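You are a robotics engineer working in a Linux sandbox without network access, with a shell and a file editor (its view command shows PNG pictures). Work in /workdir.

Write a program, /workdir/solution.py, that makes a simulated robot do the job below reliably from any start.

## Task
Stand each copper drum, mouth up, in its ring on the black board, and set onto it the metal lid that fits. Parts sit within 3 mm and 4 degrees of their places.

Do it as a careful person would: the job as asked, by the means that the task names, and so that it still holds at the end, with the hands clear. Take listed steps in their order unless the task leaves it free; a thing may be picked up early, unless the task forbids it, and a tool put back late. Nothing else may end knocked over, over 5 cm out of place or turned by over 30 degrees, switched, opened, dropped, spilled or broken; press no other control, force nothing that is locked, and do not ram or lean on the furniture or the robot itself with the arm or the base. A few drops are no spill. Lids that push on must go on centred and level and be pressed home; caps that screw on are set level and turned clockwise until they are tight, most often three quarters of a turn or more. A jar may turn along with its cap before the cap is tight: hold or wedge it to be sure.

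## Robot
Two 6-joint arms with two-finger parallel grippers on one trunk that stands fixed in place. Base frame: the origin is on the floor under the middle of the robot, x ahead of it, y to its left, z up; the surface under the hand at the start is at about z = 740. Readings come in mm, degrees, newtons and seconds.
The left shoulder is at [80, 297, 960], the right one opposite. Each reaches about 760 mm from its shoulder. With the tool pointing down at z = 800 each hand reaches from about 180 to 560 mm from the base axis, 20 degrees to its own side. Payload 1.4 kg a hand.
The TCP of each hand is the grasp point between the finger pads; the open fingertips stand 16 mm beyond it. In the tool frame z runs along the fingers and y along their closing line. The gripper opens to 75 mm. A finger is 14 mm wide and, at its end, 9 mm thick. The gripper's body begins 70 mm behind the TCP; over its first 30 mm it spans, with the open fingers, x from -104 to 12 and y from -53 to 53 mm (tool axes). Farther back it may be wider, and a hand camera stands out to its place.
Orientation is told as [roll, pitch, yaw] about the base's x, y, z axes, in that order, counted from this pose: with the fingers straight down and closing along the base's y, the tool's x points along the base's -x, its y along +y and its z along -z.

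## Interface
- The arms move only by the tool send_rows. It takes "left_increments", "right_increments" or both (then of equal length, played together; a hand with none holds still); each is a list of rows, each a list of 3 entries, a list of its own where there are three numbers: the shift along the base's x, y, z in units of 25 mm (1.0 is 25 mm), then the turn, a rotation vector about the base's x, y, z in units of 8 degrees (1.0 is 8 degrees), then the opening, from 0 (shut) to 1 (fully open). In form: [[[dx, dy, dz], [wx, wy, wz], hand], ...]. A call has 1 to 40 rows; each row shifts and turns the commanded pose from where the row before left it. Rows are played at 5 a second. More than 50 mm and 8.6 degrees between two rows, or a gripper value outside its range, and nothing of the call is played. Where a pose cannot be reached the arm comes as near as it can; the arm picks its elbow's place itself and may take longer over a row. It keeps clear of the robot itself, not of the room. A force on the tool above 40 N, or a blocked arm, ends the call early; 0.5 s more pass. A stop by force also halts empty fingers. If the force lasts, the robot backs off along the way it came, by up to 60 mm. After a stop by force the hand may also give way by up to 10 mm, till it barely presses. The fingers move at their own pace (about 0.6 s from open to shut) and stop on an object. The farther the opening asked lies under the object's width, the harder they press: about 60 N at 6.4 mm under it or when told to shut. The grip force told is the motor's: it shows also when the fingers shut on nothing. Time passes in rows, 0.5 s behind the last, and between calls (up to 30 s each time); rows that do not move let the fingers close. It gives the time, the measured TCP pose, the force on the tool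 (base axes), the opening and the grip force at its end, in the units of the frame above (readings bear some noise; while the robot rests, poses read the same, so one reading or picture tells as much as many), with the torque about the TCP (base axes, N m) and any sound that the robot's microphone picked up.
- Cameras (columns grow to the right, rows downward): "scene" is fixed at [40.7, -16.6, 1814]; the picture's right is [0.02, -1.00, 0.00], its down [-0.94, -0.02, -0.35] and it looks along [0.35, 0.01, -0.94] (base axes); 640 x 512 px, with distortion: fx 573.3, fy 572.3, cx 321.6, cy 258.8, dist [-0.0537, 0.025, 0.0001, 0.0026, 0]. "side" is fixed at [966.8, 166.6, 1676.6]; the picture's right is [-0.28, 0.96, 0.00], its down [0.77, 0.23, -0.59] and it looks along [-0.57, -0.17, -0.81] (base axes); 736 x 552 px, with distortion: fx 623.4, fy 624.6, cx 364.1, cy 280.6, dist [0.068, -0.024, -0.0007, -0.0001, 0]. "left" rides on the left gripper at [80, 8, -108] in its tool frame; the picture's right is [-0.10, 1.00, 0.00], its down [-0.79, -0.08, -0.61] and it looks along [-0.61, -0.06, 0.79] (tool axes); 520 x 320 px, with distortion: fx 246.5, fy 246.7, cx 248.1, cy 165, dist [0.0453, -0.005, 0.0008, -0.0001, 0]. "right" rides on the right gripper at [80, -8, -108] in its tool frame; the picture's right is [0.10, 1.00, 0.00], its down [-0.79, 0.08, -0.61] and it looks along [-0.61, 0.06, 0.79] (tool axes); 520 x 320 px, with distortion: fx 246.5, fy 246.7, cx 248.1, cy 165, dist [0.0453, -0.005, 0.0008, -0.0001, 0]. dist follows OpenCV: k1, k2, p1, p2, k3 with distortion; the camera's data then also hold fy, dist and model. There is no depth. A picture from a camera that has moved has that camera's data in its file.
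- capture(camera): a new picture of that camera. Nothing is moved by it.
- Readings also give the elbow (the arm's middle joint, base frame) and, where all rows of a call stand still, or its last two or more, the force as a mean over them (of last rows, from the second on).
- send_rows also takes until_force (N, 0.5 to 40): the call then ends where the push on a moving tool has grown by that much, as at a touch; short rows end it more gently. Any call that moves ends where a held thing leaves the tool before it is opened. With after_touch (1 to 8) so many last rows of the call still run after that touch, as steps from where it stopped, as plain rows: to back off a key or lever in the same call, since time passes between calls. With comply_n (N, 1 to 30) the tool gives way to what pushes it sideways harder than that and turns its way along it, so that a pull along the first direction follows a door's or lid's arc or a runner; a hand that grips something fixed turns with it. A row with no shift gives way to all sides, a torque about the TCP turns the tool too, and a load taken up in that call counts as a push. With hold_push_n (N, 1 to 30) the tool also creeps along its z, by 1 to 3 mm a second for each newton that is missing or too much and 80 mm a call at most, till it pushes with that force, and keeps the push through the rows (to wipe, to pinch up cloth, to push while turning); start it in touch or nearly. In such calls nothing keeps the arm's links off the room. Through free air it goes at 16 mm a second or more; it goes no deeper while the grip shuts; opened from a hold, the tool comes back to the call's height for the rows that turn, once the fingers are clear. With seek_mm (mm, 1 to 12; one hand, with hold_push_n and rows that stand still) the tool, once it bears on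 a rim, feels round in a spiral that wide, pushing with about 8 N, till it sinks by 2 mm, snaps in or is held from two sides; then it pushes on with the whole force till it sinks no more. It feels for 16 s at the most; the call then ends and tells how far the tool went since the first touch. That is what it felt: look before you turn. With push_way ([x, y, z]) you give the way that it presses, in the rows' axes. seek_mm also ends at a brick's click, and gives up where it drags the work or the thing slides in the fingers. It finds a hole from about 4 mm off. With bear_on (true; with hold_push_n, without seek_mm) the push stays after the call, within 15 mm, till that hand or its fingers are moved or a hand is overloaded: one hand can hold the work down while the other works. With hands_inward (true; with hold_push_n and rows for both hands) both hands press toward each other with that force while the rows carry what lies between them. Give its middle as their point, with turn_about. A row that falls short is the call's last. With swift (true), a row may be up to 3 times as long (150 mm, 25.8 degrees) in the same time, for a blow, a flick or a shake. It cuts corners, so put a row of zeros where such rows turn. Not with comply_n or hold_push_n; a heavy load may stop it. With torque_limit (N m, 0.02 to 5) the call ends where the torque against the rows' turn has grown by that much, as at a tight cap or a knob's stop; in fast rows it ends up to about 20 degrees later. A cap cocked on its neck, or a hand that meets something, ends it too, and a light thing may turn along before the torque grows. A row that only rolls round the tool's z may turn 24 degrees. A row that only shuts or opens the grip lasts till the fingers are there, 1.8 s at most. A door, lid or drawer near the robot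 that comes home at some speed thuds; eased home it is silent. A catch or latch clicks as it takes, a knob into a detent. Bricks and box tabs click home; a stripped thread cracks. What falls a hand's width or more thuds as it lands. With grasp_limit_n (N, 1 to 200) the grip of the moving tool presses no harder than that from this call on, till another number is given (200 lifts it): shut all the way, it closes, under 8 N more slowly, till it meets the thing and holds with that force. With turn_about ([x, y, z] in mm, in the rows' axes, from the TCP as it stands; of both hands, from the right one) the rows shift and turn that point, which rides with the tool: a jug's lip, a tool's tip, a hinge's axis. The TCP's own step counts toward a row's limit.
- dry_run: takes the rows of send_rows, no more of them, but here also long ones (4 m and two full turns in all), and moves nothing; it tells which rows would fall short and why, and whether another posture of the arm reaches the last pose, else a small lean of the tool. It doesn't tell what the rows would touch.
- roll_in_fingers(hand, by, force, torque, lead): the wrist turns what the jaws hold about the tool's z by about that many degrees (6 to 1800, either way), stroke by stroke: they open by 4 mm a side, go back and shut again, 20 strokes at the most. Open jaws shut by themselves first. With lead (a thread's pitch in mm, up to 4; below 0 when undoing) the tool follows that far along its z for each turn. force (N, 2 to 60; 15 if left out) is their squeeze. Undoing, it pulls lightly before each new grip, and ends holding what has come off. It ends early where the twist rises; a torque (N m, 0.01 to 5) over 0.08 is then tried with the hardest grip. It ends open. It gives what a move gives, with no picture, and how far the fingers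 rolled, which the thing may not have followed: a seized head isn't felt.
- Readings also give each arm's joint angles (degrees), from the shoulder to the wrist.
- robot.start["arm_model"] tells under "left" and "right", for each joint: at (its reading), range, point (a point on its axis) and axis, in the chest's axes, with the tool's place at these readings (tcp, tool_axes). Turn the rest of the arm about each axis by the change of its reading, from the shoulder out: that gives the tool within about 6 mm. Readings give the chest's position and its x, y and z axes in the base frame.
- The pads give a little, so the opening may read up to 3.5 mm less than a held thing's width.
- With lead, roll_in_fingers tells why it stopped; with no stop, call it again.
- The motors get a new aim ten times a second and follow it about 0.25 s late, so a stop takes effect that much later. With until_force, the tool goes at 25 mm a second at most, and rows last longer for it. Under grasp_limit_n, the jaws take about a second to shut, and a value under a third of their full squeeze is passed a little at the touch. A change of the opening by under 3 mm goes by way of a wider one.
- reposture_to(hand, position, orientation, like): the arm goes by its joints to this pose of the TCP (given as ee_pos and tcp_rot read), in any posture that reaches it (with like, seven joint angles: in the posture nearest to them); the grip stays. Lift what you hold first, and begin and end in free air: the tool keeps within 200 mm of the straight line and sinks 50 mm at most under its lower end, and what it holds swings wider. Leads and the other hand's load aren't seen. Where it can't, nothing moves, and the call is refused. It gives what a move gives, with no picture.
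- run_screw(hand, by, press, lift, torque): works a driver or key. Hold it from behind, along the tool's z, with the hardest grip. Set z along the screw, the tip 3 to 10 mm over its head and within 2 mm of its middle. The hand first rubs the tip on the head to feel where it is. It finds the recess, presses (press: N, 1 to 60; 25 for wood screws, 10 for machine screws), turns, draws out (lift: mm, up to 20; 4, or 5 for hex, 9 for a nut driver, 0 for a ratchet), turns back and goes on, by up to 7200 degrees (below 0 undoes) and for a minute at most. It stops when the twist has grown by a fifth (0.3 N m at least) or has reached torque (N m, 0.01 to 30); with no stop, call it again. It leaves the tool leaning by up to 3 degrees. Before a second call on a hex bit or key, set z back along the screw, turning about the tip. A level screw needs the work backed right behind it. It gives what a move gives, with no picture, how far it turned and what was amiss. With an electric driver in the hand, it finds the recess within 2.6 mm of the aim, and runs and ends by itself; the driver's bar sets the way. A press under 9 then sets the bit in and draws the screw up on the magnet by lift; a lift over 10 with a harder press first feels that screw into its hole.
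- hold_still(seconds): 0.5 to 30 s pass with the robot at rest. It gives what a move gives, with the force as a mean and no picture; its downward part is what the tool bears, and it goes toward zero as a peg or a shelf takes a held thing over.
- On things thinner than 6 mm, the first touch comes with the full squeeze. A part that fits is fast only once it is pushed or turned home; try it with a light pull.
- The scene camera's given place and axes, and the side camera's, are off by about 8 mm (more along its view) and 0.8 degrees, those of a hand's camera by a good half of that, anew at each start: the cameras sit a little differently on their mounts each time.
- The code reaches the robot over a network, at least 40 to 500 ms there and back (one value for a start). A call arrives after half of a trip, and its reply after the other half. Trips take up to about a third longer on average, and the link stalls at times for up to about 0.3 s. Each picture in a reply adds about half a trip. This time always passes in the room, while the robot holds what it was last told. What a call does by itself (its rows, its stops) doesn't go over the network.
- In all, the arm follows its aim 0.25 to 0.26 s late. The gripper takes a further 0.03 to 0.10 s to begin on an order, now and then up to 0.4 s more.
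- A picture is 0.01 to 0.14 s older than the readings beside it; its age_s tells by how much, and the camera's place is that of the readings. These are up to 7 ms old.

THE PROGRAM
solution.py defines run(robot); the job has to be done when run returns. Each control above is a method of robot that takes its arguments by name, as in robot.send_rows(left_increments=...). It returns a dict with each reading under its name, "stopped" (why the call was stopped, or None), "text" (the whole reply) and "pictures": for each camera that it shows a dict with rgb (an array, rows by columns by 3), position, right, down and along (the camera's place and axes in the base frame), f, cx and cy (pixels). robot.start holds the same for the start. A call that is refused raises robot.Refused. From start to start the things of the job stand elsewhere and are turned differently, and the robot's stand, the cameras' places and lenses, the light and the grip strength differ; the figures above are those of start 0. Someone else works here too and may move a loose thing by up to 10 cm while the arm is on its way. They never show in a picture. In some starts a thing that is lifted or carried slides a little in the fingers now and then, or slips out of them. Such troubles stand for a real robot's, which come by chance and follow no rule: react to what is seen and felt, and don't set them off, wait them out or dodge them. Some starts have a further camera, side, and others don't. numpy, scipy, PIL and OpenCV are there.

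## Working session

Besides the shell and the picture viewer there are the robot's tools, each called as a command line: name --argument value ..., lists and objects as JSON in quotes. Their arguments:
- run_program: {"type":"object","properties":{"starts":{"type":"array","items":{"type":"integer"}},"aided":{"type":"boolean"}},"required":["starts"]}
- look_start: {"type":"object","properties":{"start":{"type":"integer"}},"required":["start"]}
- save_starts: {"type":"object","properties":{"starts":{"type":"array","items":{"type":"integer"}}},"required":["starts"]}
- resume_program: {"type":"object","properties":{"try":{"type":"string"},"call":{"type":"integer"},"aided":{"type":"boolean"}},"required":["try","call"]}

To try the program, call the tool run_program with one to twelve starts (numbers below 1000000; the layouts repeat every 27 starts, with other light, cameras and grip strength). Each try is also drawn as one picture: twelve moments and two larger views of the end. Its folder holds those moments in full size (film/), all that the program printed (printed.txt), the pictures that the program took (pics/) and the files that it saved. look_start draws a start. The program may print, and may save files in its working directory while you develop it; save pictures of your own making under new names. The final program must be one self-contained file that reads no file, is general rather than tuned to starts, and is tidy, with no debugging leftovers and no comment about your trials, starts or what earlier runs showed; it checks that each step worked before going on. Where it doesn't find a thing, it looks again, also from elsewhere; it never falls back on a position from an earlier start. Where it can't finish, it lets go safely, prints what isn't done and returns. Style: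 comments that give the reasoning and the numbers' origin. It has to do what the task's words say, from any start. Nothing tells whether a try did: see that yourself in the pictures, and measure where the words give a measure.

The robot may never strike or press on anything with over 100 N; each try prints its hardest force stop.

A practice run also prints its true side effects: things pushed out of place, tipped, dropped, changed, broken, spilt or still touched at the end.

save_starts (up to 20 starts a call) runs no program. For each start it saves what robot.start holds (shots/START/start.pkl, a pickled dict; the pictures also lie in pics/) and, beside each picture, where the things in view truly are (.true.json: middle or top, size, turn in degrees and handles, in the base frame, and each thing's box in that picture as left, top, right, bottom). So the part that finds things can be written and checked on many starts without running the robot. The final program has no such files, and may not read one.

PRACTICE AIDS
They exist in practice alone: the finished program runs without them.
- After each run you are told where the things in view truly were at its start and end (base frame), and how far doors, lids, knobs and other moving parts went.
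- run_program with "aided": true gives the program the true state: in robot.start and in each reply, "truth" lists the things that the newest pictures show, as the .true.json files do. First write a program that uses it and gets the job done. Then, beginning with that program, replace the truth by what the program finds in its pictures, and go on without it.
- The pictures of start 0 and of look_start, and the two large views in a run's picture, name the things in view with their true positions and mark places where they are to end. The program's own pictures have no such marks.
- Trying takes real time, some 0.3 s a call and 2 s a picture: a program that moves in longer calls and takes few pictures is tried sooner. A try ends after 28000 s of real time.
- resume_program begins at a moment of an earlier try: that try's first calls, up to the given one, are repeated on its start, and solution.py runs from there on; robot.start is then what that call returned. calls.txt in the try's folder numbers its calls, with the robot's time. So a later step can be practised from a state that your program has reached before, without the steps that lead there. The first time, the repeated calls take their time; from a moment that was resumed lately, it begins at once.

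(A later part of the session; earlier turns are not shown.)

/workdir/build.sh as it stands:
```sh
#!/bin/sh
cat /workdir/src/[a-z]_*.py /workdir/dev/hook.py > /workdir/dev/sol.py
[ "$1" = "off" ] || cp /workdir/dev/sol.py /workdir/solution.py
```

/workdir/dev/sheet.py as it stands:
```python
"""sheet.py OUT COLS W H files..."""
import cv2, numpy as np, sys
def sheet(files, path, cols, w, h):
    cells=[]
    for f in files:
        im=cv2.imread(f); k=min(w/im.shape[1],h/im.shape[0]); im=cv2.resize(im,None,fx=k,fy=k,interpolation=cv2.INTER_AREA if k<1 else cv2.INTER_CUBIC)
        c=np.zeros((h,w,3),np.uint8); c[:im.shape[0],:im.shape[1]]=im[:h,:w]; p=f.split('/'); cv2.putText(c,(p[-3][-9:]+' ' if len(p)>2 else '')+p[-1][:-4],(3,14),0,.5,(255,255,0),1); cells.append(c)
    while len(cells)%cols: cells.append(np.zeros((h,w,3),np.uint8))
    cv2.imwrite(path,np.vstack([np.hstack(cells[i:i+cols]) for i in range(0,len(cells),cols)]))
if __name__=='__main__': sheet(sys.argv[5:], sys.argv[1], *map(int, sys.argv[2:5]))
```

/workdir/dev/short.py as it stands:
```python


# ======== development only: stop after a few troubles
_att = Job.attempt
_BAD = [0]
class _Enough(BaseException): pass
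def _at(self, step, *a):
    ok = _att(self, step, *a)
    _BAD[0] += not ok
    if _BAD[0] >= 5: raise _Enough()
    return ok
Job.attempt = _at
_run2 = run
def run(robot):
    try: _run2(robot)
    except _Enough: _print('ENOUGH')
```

```bash
cat /tmp/bash_jobs.1000/dba056d397d3/stdout | cut -c1-400; cat /tmp/bash_jobs.1000/dba056d397d3/stderr
```

```text
  confirm small lid 0.94 [-0.   0.  -1.2  0.1  0.1  0. ]
  confirm medium lid 0.94 [ 0.  -0.  -0.9  0.   0.1  0. ]
  confirm large lid 0.94 [ 0.  -0.  -1.5  0.   0.1  0. ]
  confirm medium drum 0.61 [-1.9 -0.7  2.8 -0.3  0.5  0. ]
  confirm large drum 0.84 [-1.3  0.   1.3 -0.1  0.5 -0. ]
634.134516954422 [('large drum', array([ 370.8, -332.3,  748. ]), True, 0), ('medium drum', array([ 370.2, -193.7,  748. ]), True, 0), ('small drum', None, False, 1), ('large lid', array([ 500.2, -496.7,  740. ]), False, 0), ('medium lid', array([ 359.7, -597.6,  740. ]), False, 0), ('small lid', array([ 527.6, -295.1,  740. ]), False, 0)]
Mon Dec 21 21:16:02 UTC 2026
```

run_program --starts '[2041,2046,4009,4083,4061,4064]' --aided true

```text
start 2041: the program ran to its end; ended at 419 s after 214 calls; force stops 0; side effects: none; picture: runs/029_start2041/film.png
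truly, at the start (base frame, mm): small sample drum middle [369.0, 102.0, 766.0], turned -100.0 degrees; small sample lid middle [459.0, -282.0, 764.0], turned -90.0 degrees; medium sample drum middle [520.0, 52.0, 770.0], turned 130.0 degrees; medium sample lid middle [308.0, -591.0, 764.0], turned -144.0 degrees; large sample drum middle [469.0, -133.0, 774.0], turned -90.0 degrees; large sample lid middle [487.0, -412.0, 764.0], turned -76.0 degrees; leaflet middle [762.0, -210.0, 873.0], turned -90.0 degrees
truly, at the end (base frame, mm): small sample drum middle [303.0, -70.0, 774.0], turned -79.0 degrees; small sample lid middle [303.0, -69.0, 817.0], turned -80.0 degrees; medium sample drum middle [303.0, -197.0, 778.0], turned 116.0 degrees; medium sample lid middle [302.0, -196.0, 825.0], turned -87.0 degrees; large sample drum middle [303.0, -334.0, 782.0], turned -130.0 degrees; large sample lid middle [304.0, -334.0, 833.0], turned -76.0 degrees
All drums stand in their rings with their lids on.
cpu 66.404950754

start 2046: the program ran to its end; ended at 610 s after 266 calls; force stops 0; side effects: none; picture: runs/029_start2046/film.png
truly, at the start (base frame, mm): small sample drum middle [330.0, 79.0, 766.0], turned 34.0 degrees; small sample lid middle [529.0, -298.0, 764.0], turned -92.0 degrees; medium sample drum middle [459.0, 158.0, 770.0], turned 38.0 degrees; medium sample lid middle [360.0, -600.0, 764.0], turned -63.0 degrees; large sample drum middle [540.0, -140.0, 774.0], turned -90.0 degrees; large sample lid middle [501.0, -500.0, 764.0], turned -119.0 degrees
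truly, at the end (base frame, mm): small sample drum middle [373.0, -71.0, 774.0], turned -27.0 degrees; small sample lid middle [372.0, -71.0, 817.0], turned -31.0 degrees; medium sample drum middle [373.0, -194.0, 778.0], turned -69.0 degrees; medium sample lid middle [372.0, -195.0, 825.0], turned -13.0 degrees; large sample drum middle [373.0, -333.0, 782.0], turned 163.0 degrees; large sample lid middle [374.0, -333.0, 833.0], turned -179.0 degrees
A step did not work: the large drum is not where it was seen.
All drums stand in their rings with their lids on.
cpu 92.97685523

start 4009: the program ran to its end; ended at 466 s after 240 calls; force stops 0; side effects: none; picture: runs/029_start4009/film.png
truly, at the start (base frame, mm): small sample drum middle [306.0, 109.0, 766.0], turned 28.0 degrees; small sample lid middle [455.0, -294.0, 764.0], turned -95.0 degrees; medium sample drum middle [500.0, 35.0, 770.0], turned -125.0 degrees; medium sample lid middle [288.0, -589.0, 764.0], turned 49.0 degrees; large sample drum middle [470.0, -140.0, 774.0], turned -90.0 degrees; large sample lid middle [534.0, -451.0, 764.0], turned 27.0 degrees
truly, at the end (base frame, mm): small sample drum middle [301.0, -71.0, 774.0], turned 39.0 degrees; small sample lid middle [301.0, -70.0, 817.0], turned -85.0 degrees; medium sample drum middle [302.0, -196.0, 778.0], turned -151.0 degrees; medium sample lid middle [301.0, -196.0, 825.0], turned 110.0 degrees; large sample drum middle [303.0, -334.0, 782.0], turned -132.0 degrees; large sample lid middle [304.0, -335.0, 833.0], turned 116.0 degrees
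A step did not work: the medium drum is not where it was seen.
All drums stand in their rings with their lids on.
cpu 79.22727408899999

start 4083: the program ran to its end; ended at 503 s after 213 calls; force stops 0; side effects: none; picture: runs/029_start4083/film.png
truly, at the start (base frame, mm): small sample drum middle [322.0, 58.0, 766.0], turned -172.0 degrees; small sample lid middle [474.0, -296.0, 764.0], turned -108.0 degrees; medium sample drum middle [495.0, -27.0, 770.0], turned -54.0 degrees; medium sample lid middle [326.0, -505.0, 764.0], turned -179.0 degrees; large sample drum middle [470.0, -140.0, 774.0], turned -90.0 degrees; large sample lid middle [569.0, -452.0, 764.0], turned -52.0 degrees
truly, at the end (base frame, mm): small sample drum middle [303.0, -71.0, 774.0], turned -159.0 degrees; small sample lid middle [302.0, -70.0, 817.0], turned -98.0 degrees; medium sample drum middle [303.0, -196.0, 778.0], turned -164.0 degrees; medium sample lid middle [303.0, -196.0, 825.0], turned -130.0 degrees; large sample drum middle [303.0, -335.0, 782.0], turned -151.0 degrees; large sample lid middle [304.0, -335.0, 833.0], turned 68.0 degrees
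All drums stand in their rings with their lids on.
cpu 64.665225386

start 4061: the program ran to its end; ended at 584 s after 320 calls; force stops 0; side effects: none; picture: runs/029_start4061/film.png
truly, at the start (base frame, mm): small sample drum middle [404.0, 150.0, 766.0], turned 132.0 degrees; small sample lid middle [526.0, -356.0, 764.0], turned -108.0 degrees; medium sample drum middle [626.0, 58.0, 770.0], turned 102.0 degrees; medium sample lid middle [395.0, -592.0, 764.0], turned -126.0 degrees; large sample drum middle [534.0, -131.0, 774.0], turned -91.0 degrees; large sample lid middle [610.0, -516.0, 764.0], turned 69.0 degrees
truly, at the end (base frame, mm): small sample drum middle [371.0, -71.0, 774.0], turned 143.0 degrees; small sample lid middle [371.0, -70.0, 817.0], turned -118.0 degrees; medium sample drum middle [374.0, -196.0, 778.0], turned 32.0 degrees; medium sample lid middle [373.0, -196.0, 825.0], turned -76.0 degrees; large sample drum middle [372.0, -335.0, 782.0], turned -80.0 degrees; large sample lid middle [372.0, -335.0, 833.0], turned 28.0 degrees
A step did not work: the large lid slid in the fingers and was set back.
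All drums stand in their rings with their lids on.
cpu 104.283125986

start 4064: the program ran to its end; ended at 549 s after 249 calls; force stops 0; side effects: none; picture: runs/029_start4064/film.png
truly, at the start (base frame, mm): small sample drum middle [439.0, 122.0, 766.0], turned 37.0 degrees; small sample lid middle [530.0, -334.0, 764.0], turned -75.0 degrees; medium sample drum middle [624.0, 39.0, 770.0], turned -113.0 degrees; medium sample lid middle [466.0, -592.0, 764.0], turned -38.0 degrees; large sample drum middle [540.0, -140.0, 774.0], turned -90.0 degrees; large sample lid middle [636.0, -506.0, 764.0], turned -129.0 degrees
truly, at the end (base frame, mm): small sample drum middle [374.0, -72.0, 774.0], turned 46.0 degrees; small sample lid middle [373.0, -71.0, 817.0], turned -135.0 degrees; medium sample drum middle [374.0, -196.0, 778.0], turned 144.0 degrees; medium sample lid middle [373.0, -197.0, 825.0], turned 112.0 degrees; large sample drum middle [372.0, -334.0, 782.0], turned -172.0 degrees; large sample lid middle [373.0, -334.0, 833.0], turned 22.0 degrees
All drums stand in their rings with their lids on.
cpu 90.159977979
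```

```bash
cd /workdir; for r in runs/029_*; do echo == $r; grep -E 'calibrated|carry' $r/notes.txt | sed 's/\[.*p.*[0-9]\] *carry//' | cut -c1-170 | tr '\n' ' '; echo; grep afloat $r/notes.txt | awk '{print $NF}' | sort -n | sed -n '1p;$p' | tr '\n' ' '; echo; grep -B3 -A9 'did not work' $r/notes.txt | grep -v ' mv ' | cut -c1-170; done; python3 dev/sheet.py /tmp/a.png 2 760 600 $(ls runs/029_start2041/pics/*_scene.png | tail -1) $(ls runs/029_start2041/pics/*_side.png | tail -1)
```

```text
== runs/029_start2041
[ 32 p 12] calibrated [ 306.6 -197.2   -0.4    1.    -0.4    0.5   -2.1    2.     3.9   -1.    -0.1   -0.1   -0.5   -0.6    1.5] [0.6 0.5 0.4 0.3 0.5 0.3] 0.91 0.9  74  47  47  101  144  104 
-2.25 2.84 
== runs/029_start2046
[ 32 p 12] calibrated [ 370.2 -193.6    0.2   -0.6    0.6   -0.1    1.3   -0.1   -5.1    1.1   -0.5    0.5   -0.2    0.6   -3.4] [0.7 0.7 0.5 0.5 0.4 0.3] 0.93 0.92  74  32  47  47  102  144  104 
-1.1 4.62 
[ 36 p 14]   afloat 0.18
[ 36 p 14]   see large drum 0.07 0.12 148 [-0.3 -0.8  0.2  0.1  0.1 -0. ]
A step did not work: the large drum is not where it was seen.
[ 40 p 15]   confirm small lid 0.94 [ 0.1  0.  -1.4  0.   0.1  0. ]
[ 40 p 15]   confirm medium lid 0.94 [ 0.1 -0.  -0.9  0.   0.1  0. ]
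[ 40 p 15]   confirm large lid 0.94 [-0.  -0.  -1.6  0.   0.1  0. ]
[ 40 p 15]   confirm small drum 0.92 [-0.1 -0.2  5.7 -0.2  0.1  0. ]
[ 40 p 15]   confirm medium drum 0.88 [-0.3 -1.   8.6  0.3 -0.2 -0. ]
[ 40 p 15]   found large drum 0.89 [ 588.6 -164.4  740. ] 0.0
[ 40 p 15] PLAN large drum right [ 588.6 -164.4  740. ] [-8.5 59.5 64. ] lean 0 100.0 -10.0 1.7 [ 370.6 -332.2  748. ] True
== runs/029_start4009
[ 32 p 12] calibrated [ 293.3 -192.1    0.5   -0.8    0.5    0.3    3.1    0.7   -1.7    0.8   -0.7    0.9    0.7    0.4    1.4] [0.5 0.6 0.3 0.4 0.5 0.4] 0.96 0.43  75  48  47  102  144  104 
-3.52 4.9 
[ 68 p 24]   afloat 4.9
[ 68 p 24]   see medium drum 0.09 0.11 139 [17.7  7.5  4.9 -0.1  0.1 -0. ]
A step did not work: the medium drum is not where it was seen.
[ 73 p 25]   confirm small lid 0.94 [ 0.1 -0.  -2.9  0.1  0.2  0. ]
[ 73 p 25]   confirm medium lid 0.94 [ 0.  -0.  -1.1  0.2  0.1  0. ]
[ 73 p 25]   confirm large lid 0.94 [ 0.2 -0.1 -2.6  0.1  0.4  0. ]
[ 73 p 25]   confirm small drum 0.93 [-0.1 -0.2  1.6 -0.4  0.6 -0. ]
[ 73 p 25]   confirm large drum 0.86 [-0.3  1.   0.9  0.7  0.7 -0. ]
[ 73 p 25]   found medium drum 0.81 [531.6 112.1 740. ] 0.0
[ 73 p 25] PLAN medium drum left [531.6 112.1 740. ] [-5.4 51.5 56. ] lean 14 -20.0 -40.0 16.3 [ 293.3 -192.1  748. ] True
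== runs/029_start4061
[ 32 p 12] calibrated [ 362.  -199.5   -0.8    1.6    0.1    0.5    0.3    2.6    2.6   -1.1    0.3    0.2    3.     0.2   -0.1] [0.7 0.7 0.9 0.5 0.5 0.3] 0.96 0.68  47  32  47  47  32  102  143  104 
-4.09 1.15 
A step did not work: the large lid slid in the fingers and was set back.
[215 p 68]   confirm small lid 0.94 [ 0.  -0.  -0.5  0.1 -0.   0. ]
[215 p 68]   confirm medium lid 0.94 [ 0.  -0.  -2.1  0.3  0.1  0. ]
[215 p 68]   confirm large lid 0.94 [10.1  2.9 -1.6  0.1  0.   0. ]
[215 p 68]   confirm small drum 0.78 [-0.3 -0.5  1.3 -0.1  0.2 -0. ]
[215 p 68]   confirm medium drum 0.8 [-0.9 -0.1  1.4  0.2  0.8 -0. ]
[215 p 68]   confirm large drum 0.84 [-1.8  0.7  4.6  0.9  1.1 -0. ]
[215 p 68] PLAN large lid right [ 485. -500.  740.] [ 0.  0. 41.] lean 0 30.0 -10.0 0.7 [ 360.1 -338.7  809. ] True
== runs/029_start4064
[ 32 p 12] calibrated [ 380.1 -187.9    1.7   -2.3    1.3   -0.4    3.    -0.    -1.5    1.3   -1.2    0.9   -3.3    0.4    2.6] [0.5 0.6 0.5 0.4 0.5 0.3] 0.97 0.91  74  32  47  47  32  101  143  135 
-5.26 7.48 
== runs/029_start4083
[ 32 p 12] calibrated [ 293.6 -202.    -0.6    0.3    0.4    0.4    0.8   -0.1    4.6   -0.5    0.     0.4    2.2    2.4    0.1] [0.6 0.7 0.7 0.5 0.4 0.3] 0.95 0.91  84  46  48  105  144  104 
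-2.65 2.13 
```

View /tmp/a.png

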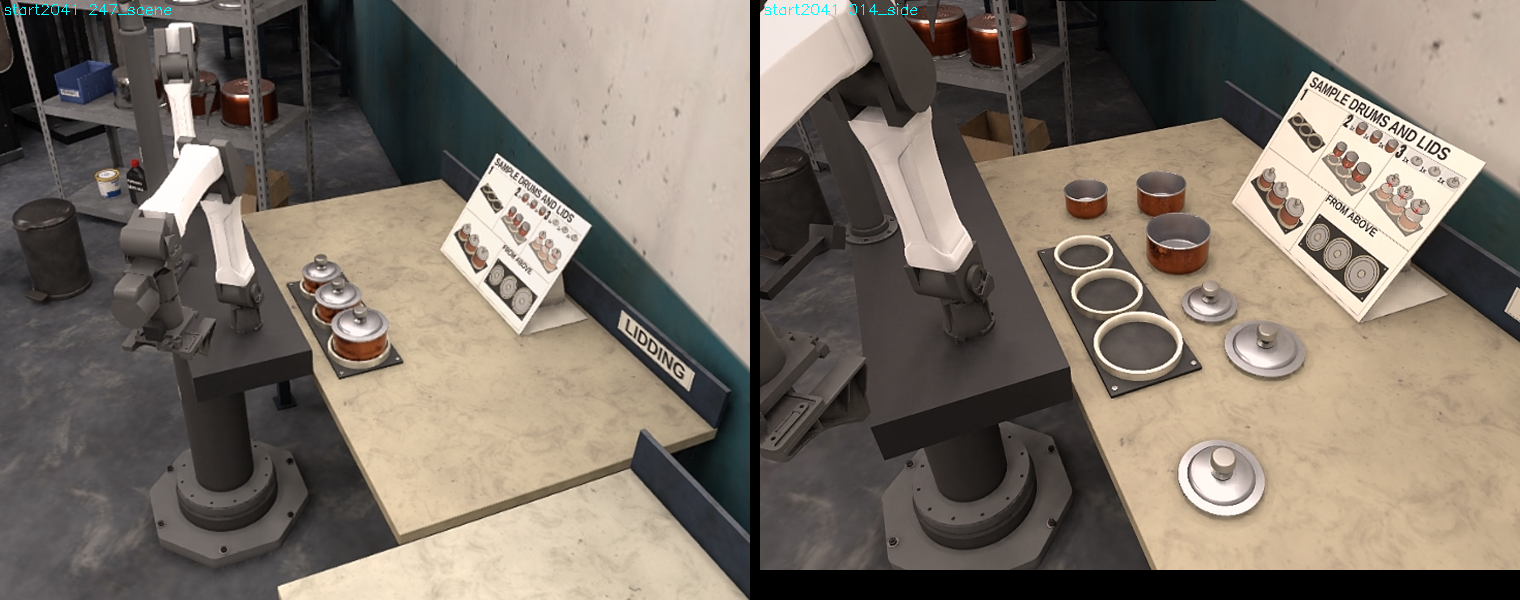

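```bash
cd /workdir; cat dev/drop.py; grep -B22 'did not work' runs/029_start4061/notes.txt | cut -c1-190
```

```text
# ======== practice test of the recovery: let parts fall on their way
_rng = None; _DROP = [None]; _DONE = set(); _CHANCE = 0.45
_carry = Job.carry
def _cy(self, end, hover):
    global _rng
    _rng = _rng or np.random.default_rng(int(abs(self.scene.board[0, 3] * 1000)))
    part = self.held[1]
    if part.name not in _DONE and hover > 30:
        _DONE.add(part.name)
        if _rng.random() < _CHANCE: _DROP[0] = _rng.uniform(0.35, 0.85); note('FORCED DROP', part.name, _DROP[0])
    try: _carry(self, end, hover)
    finally: _DROP[0] = None
Job.carry = _cy
def _TAMPER(k, kw):
    if k == 'send_rows' and _DROP[0]:
        (key, rows), = kw.items()
        if np.linalg.norm(np.sum([r[0] for r in rows], 0)[:2]) * 25 > 80:
            i = int(_DROP[0] * len(rows)) - 2; _DROP[0] = None
            return {key: [[r[0], r[1], 0.65 if n >= i else r[2]] for n, r in enumerate(rows)]}
    return kw
_survey = Scene.survey
def _sv(self):
    _survey(self); t = _REC.log[-1][2].get('truth') or next((o.get('truth') for _, _, o in _REC.log[::-1] if o.get('truth')), None)
    note('TRUTH', t and [(x['name'][:1] + x['name'].split()[-1][:1], x.get('centre'), x.get('tilt')) for x in t])
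Scene.survey = _sv
[194 p 64]   afloat 0.03
[194 p 64]   see large lid 0.92 1.0 108 [ 0.   0.8  1.1 -0.2 -0.3  0. ]
[194 p 64]   miss [  0.3  -1.6 -26.1]
[195 p 64]       mv r [ 490.  -500.1  781. ] len 26.13 err [ 0.9 -0.4  1.4 -0.1 -0.   0. ] F [0.7, 0.0, 1.2]
[196 p 65]   afloat -1.61
[196 p 65]   see large lid 0.91 1.0 102 [-0.5 -0.5 -1.6 -0.1  0.  -0. ]
[196 p 65]   miss [-0.8  1.1 -3.2]
[197 p 65]       mv r [ 489.5 -500.6  779.4] len 3.44 err [ 2.3 -0.5  1.1 -0.2 -0.3  0.1] F [8.5, -5.0, 0.5]
[198 p 65]       mv r [ 489.5 -500.6  779.4] len 2.6 err [-1.8 -0.7 -2.   0.1 -0.  -0.1] F [7.4, -4.0, -2.0]
[199 p 65]       mv r [ 489.5 -500.6  779.4] len 2.76 err [ 1.2  0.1  0.7 -0.2 -0.2  0.1] F [-6.8, 2.7, 0.2]
[200 p 66]   afloat -1.47
[200 p 66]   see large lid 0.91 1.0 102 [-0.5  0.5  0.1  0.   0.  -0. ]
[200 p 66]   miss [-1.2  1.3 -0.6]
[201 p 66]   shut 30.3
[202 p 66]       mv r [ 490.3 -500.9  810.8] len 30.0 err [ 0.5 -0.8 -1.8 -0.2  0.1  0. ] F [-7.5, 2.7, -2.4]
[203 p 67]   held 0.91 1.0 101 30.3 [  1.5   0.6 -16.    0.4   0.    0. ] tcp in part [ 1.3 -0.3 57.6]
[204 p 67]       mv r [ 491.3 -502.3  805.6] len 4.0 err [ 0.9  0.1 -0.1 -0.1  0.   0. ] F [-4.0, 1.4, -1.3]
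[205 p 67]       mv r [ 491.3 -502.3  801.6] len 3.96 err [ 1.1 -1.  -0.9 -0.2 -0.2 -0.1] F [1.4, 0.1, 0.3]
[206 p 67]       mv r [ 491.3 -502.3  797.6] len 3.46 err [ 1.7 -1.8 -0.2 -0.4 -0.5  0.1] F [6.4, -3.5, 2.3]
[207 p 67]       mv r [ 491.3 -502.3  793.6] len 4.54 err [ 1.4 -2.   3.3 -0.3 -0.4 -0. ] F [-0.7, 0.6, 0.5]
[208 p 67]       mv r [ 491.3 -502.3  789.6] len 7.66 err [ 1.9 -1.   7.1 -0.3 -0.4  0.1] F [4.3, -2.4, 3.0]
[211 p 67]       mv r [ 492.8 -502.6  837.3] len 40.0 err [-0.7  0.8 -0.2  0.2  0.1  0.1] F [-6.8, 2.6, -3.1]
A step did not work: the large lid slid in the fingers and was set back.
```

```bash
cd /workdir; ./build.sh; cat dev/drop.py >> solution.py; sed 's/>= 5/>= 9/' dev/short.py >> solution.py
```

```text
(no output)
```

run_program --starts '[4100,4101,4102,4103,4104,4105]' --aided true

```text
start 4100: the program ran to its end; ended at 759 s after 364 calls; force stops 0; side effects: none; picture: runs/030_start4100/film.png
truly, at the start (base frame, mm): small sample drum middle [349.0, 134.0, 766.0], turned 133.0 degrees; small sample lid middle [529.0, -282.0, 764.0], turned -90.0 degrees; medium sample drum middle [484.0, 64.0, 770.0], turned -25.0 degrees; medium sample lid middle [322.0, -495.0, 764.0], turned -25.0 degrees; large sample drum middle [570.0, -98.0, 774.0], turned -80.0 degrees; large sample lid middle [539.0, -528.0, 764.0], turned 76.0 degrees
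truly, at the end (base frame, mm): small sample drum middle [374.0, -72.0, 774.0], turned 153.0 degrees; small sample lid middle [373.0, -72.0, 817.0], turned -37.0 degrees; medium sample drum middle [373.0, -195.0, 778.0], turned -139.0 degrees; medium sample lid middle [373.0, -196.0, 825.0], turned -5.0 degrees; large sample drum middle [371.0, -333.0, 782.0], turned 159.0 degrees; large sample lid middle [373.0, -334.0, 833.0], turned 152.0 degrees
A step did not work: the large drum is not to be seen in the hand.
A step did not work: the right arm stopped in row 12 (right hand): the held thing left the tool; the commanded pose is now the measured one.
A step did not work: the small drum is not to be seen in the hand.
A step did not work: the small drum is not to be seen in the hand.
A step did not work: the large lid is not to be seen in the hand.
A step did not work: the right arm stopped in row 10 (right hand): the held thing left the tool; the commanded pose is now the measured one.
A step did not work: the small lid is not to be seen in the hand.
All drums stand in their rings with their lids on.
cpu 169.263893148

start 4101: the program ran to its end; ended at 497 s after 281 calls; force stops 0; side effects: none; picture: runs/030_start4101/film.png
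truly, at the start (base frame, mm): small sample drum middle [363.0, 142.0, 766.0], turned 45.0 degrees; small sample lid middle [507.0, -256.0, 764.0], turned -60.0 degrees; medium sample drum middle [574.0, 117.0, 770.0], turned 35.0 degrees; medium sample lid middle [359.0, -510.0, 764.0], turned -89.0 degrees; large sample drum middle [505.0, -105.0, 774.0], turned -90.0 degrees; large sample lid middle [550.0, -438.0, 764.0], turned -33.0 degrees
truly, at the end (base frame, mm): small sample drum middle [337.0, -36.0, 774.0], turned 65.0 degrees; small sample lid middle [338.0, -36.0, 817.0], turned -139.0 degrees; medium sample drum middle [337.0, -159.0, 778.0], turned -12.0 degrees; medium sample lid middle [338.0, -159.0, 825.0], turned -69.0 degrees; large sample drum middle [337.0, -298.0, 782.0], turned -148.0 degrees; large sample lid middle [337.0, -298.0, 833.0], turned 87.0 degrees
A step did not work: the medium lid is not to be seen in the hand.
A step did not work: the small lid is not to be seen in the hand.
All drums stand in their rings with their lids on.
cpu 69.712023059

start 4102: the program ran to its end; ended at 804 s after 341 calls; force stops 0; side effects: none; picture: runs/030_start4102/film.png
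truly, at the start (base frame, mm): small sample drum middle [416.0, 269.0, 766.0], turned 8.0 degrees; small sample lid middle [494.0, -176.0, 764.0], turned -90.0 degrees; medium sample drum middle [556.0, 176.0, 770.0], turned -67.0 degrees; medium sample lid middle [323.0, -489.0, 764.0], turned -22.0 degrees; large sample drum middle [505.0, -34.0, 774.0], turned -90.0 degrees; large sample lid middle [502.0, -348.0, 764.0], turned -78.0 degrees
truly, at the end (base frame, mm): small sample drum middle [338.0, 34.0, 774.0], turned 2.0 degrees; small sample lid middle [337.0, 34.0, 817.0], turned -62.0 degrees; medium sample drum middle [338.0, -91.0, 778.0], turned -137.0 degrees; medium sample lid middle [338.0, -91.0, 825.0], turned 15.0 degrees; large sample drum middle [336.0, -229.0, 782.0], turned -39.0 degrees; large sample lid middle [438.0, -251.0, 799.0], turned -66.0 degrees
A step did not work: the small drum is not where it was seen.
A step did not work: the large lid is not to be seen in the hand.
A step did not work: the large lid is not to be seen in the hand.
A step did not work: the large lid is not where it was seen.
No hand can take the large lid from where it is.
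A step did not work: the medium lid is not to be seen in the hand.
No hand can take the large lid from where it is.
A step did not work: the large lid is not where it was seen.
No hand can take the large lid from where it is.
No hand can take the large lid from where it is.
Not in place: large lid.
cpu 371.723216191

start 4103: the program ran to its end; ended at 702 s after 302 calls; force stops 0; side effects: none; picture: runs/030_start4103/film.png
truly, at the start (base frame, mm): small sample drum middle [413.0, 174.0, 766.0], turned 91.0 degrees; small sample lid middle [489.0, -237.0, 764.0], turned -82.0 degrees; medium sample drum middle [627.0, 165.0, 770.0], turned 83.0 degrees; medium sample lid middle [350.0, -501.0, 764.0], turned 108.0 degrees; large sample drum middle [505.0, -34.0, 774.0], turned -90.0 degrees; large sample lid middle [547.0, -447.0, 764.0], turned 111.0 degrees
truly, at the end (base frame, mm): small sample drum middle [337.0, 35.0, 774.0], turned 129.0 degrees; small sample lid middle [493.0, -231.0, 764.0], turned -78.0 degrees; medium sample drum middle [337.0, -90.0, 778.0], turned -35.0 degrees; medium sample lid middle [467.0, -297.0, 768.0], turned 138.0 degrees; large sample drum middle [336.0, -228.0, 782.0], turned -59.0 degrees; large sample lid middle [337.0, -228.0, 833.0], turned 102.0 degrees
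A step did not work: the medium drum is not to be seen in the hand.
A step did not work: the medium drum is not to be seen in the hand.
A step did not work: the small drum is not to be seen in the hand.
A step did not work: the small drum is not to be seen in the hand.
A step did not work: the large lid is not to be seen in the hand.
A step did not work: the large lid is not to be seen in the hand.
A step did not work: the medium lid is not to be seen in the hand.
A step did not work: the medium lid is not where it was seen.
A step did not work: the medium lid is not where it was seen.
cpu 668.7699821719999
ENOUGH

start 4104: the program ran to its end; ended at 476 s after 250 calls; force stops 0; side effects: none; picture: runs/030_start4104/film.png
truly, at the start (base frame, mm): small sample drum middle [364.0, 347.0, 766.0], turned -102.0 degrees; small sample lid middle [494.0, -105.0, 764.0], turned -90.0 degrees; medium sample drum middle [527.0, 267.0, 770.0], turned 7.0 degrees; medium sample lid middle [439.0, -393.0, 764.0], turned 138.0 degrees; large sample drum middle [505.0, 37.0, 774.0], turned -90.0 degrees; large sample lid middle [569.0, -285.0, 764.0], turned -172.0 degrees
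truly, at the end (base frame, mm): small sample drum middle [338.0, 104.0, 774.0], turned -99.0 degrees; small sample lid middle [337.0, 103.0, 817.0], turned -130.0 degrees; medium sample drum middle [338.0, -19.0, 778.0], turned -22.0 degrees; medium sample lid middle [337.0, -19.0, 825.0], turned 158.0 degrees; large sample drum middle [338.0, -158.0, 782.0], turned -8.0 degrees; large sample lid middle [338.0, -157.0, 833.0], turned -52.0 degrees
A step did not work: the small drum is not to be seen in the hand.
A step did not work: the small drum is not to be seen in the hand.
All drums stand in their rings with their lids on.
cpu 57.663621068

start 4105: the program ran to its end; ended at 936 s after 341 calls; force stops 0; side effects: sample drum large is still touched; picture: runs/030_start4105/film.png
truly, at the start (base frame, mm): small sample drum middle [407.0, 167.0, 766.0], turned -22.0 degrees; small sample lid middle [521.0, -221.0, 764.0], turned -93.0 degrees; medium sample drum middle [591.0, 182.0, 770.0], turned 120.0 degrees; medium sample lid middle [441.0, -513.0, 764.0], turned -27.0 degrees; large sample drum middle [540.0, -37.0, 774.0], turned -82.0 degrees; large sample lid middle [576.0, -395.0, 764.0], turned -132.0 degrees
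truly, at the end (base frame, mm): small sample drum middle [373.0, -1.0, 774.0], turned 13.0 degrees; small sample lid middle [527.0, -219.0, 764.0], turned -92.0 degrees; medium sample drum middle [373.0, -124.0, 778.0], turned 49.0 degrees; medium sample lid middle [478.0, -218.0, 804.0], turned 3.0 degrees; large sample drum middle [373.0, -263.0, 782.0], turned -11.0 degrees; large sample lid middle [505.0, -314.0, 770.0], turned -41.0 degrees
A step did not work: the small drum is not to be seen in the hand.
A step did not work: the small drum is not to be seen in the hand.
A step did not work: the large lid is not to be seen in the hand.
A step did not work: the large lid is not where it was seen.
A step did not work: the large lid is not where it was seen.
A step did not work: the large lid is not where it was seen.
A step did not work: the medium lid is not to be seen in the hand.
A step did not work: the medium lid is not where it was seen.
A step did not work: the medium lid is not where it was seen.
cpu 1808.546911566
ENOUGH
```

```bash
cd /workdir && ls && ls runs | tail -30 && wc -l src/*.py && cat build.sh
```

```text
build.sh
dev
pics
runs
shots
solution.py
src
src_v1
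src_v2
src_v3
src_v4
src_v5
src_v6
start0
summ.py
019_start1041
019_start1070
020_start230
020_start231
021_start2040
021_start2041
021_start2043
021_start2044
021_start2045
021_start2046
021_start2047
021_start2048
021_start2049
021_start2050
021_start2051
021_start2066
023_start2041
023_start2046
029_start2041
029_start2046
029_start4009
029_start4061
029_start4064
029_start4083
030_start4100
030_start4101
030_start4102
030_start4103
030_start4104
030_start4105
  103 src/a_geometry.py
  373 src/b_vision.py
  301 src/c_arm.py
  316 src/d_scene.py
  362 src/e_job.py
 1455 total
#!/bin/sh
cat /workdir/src/[a-z]_*.py /workdir/dev/hook.py > /workdir/dev/sol.py
[ "$1" = "off" ] || cp /workdir/dev/sol.py /workdir/solution.py
```

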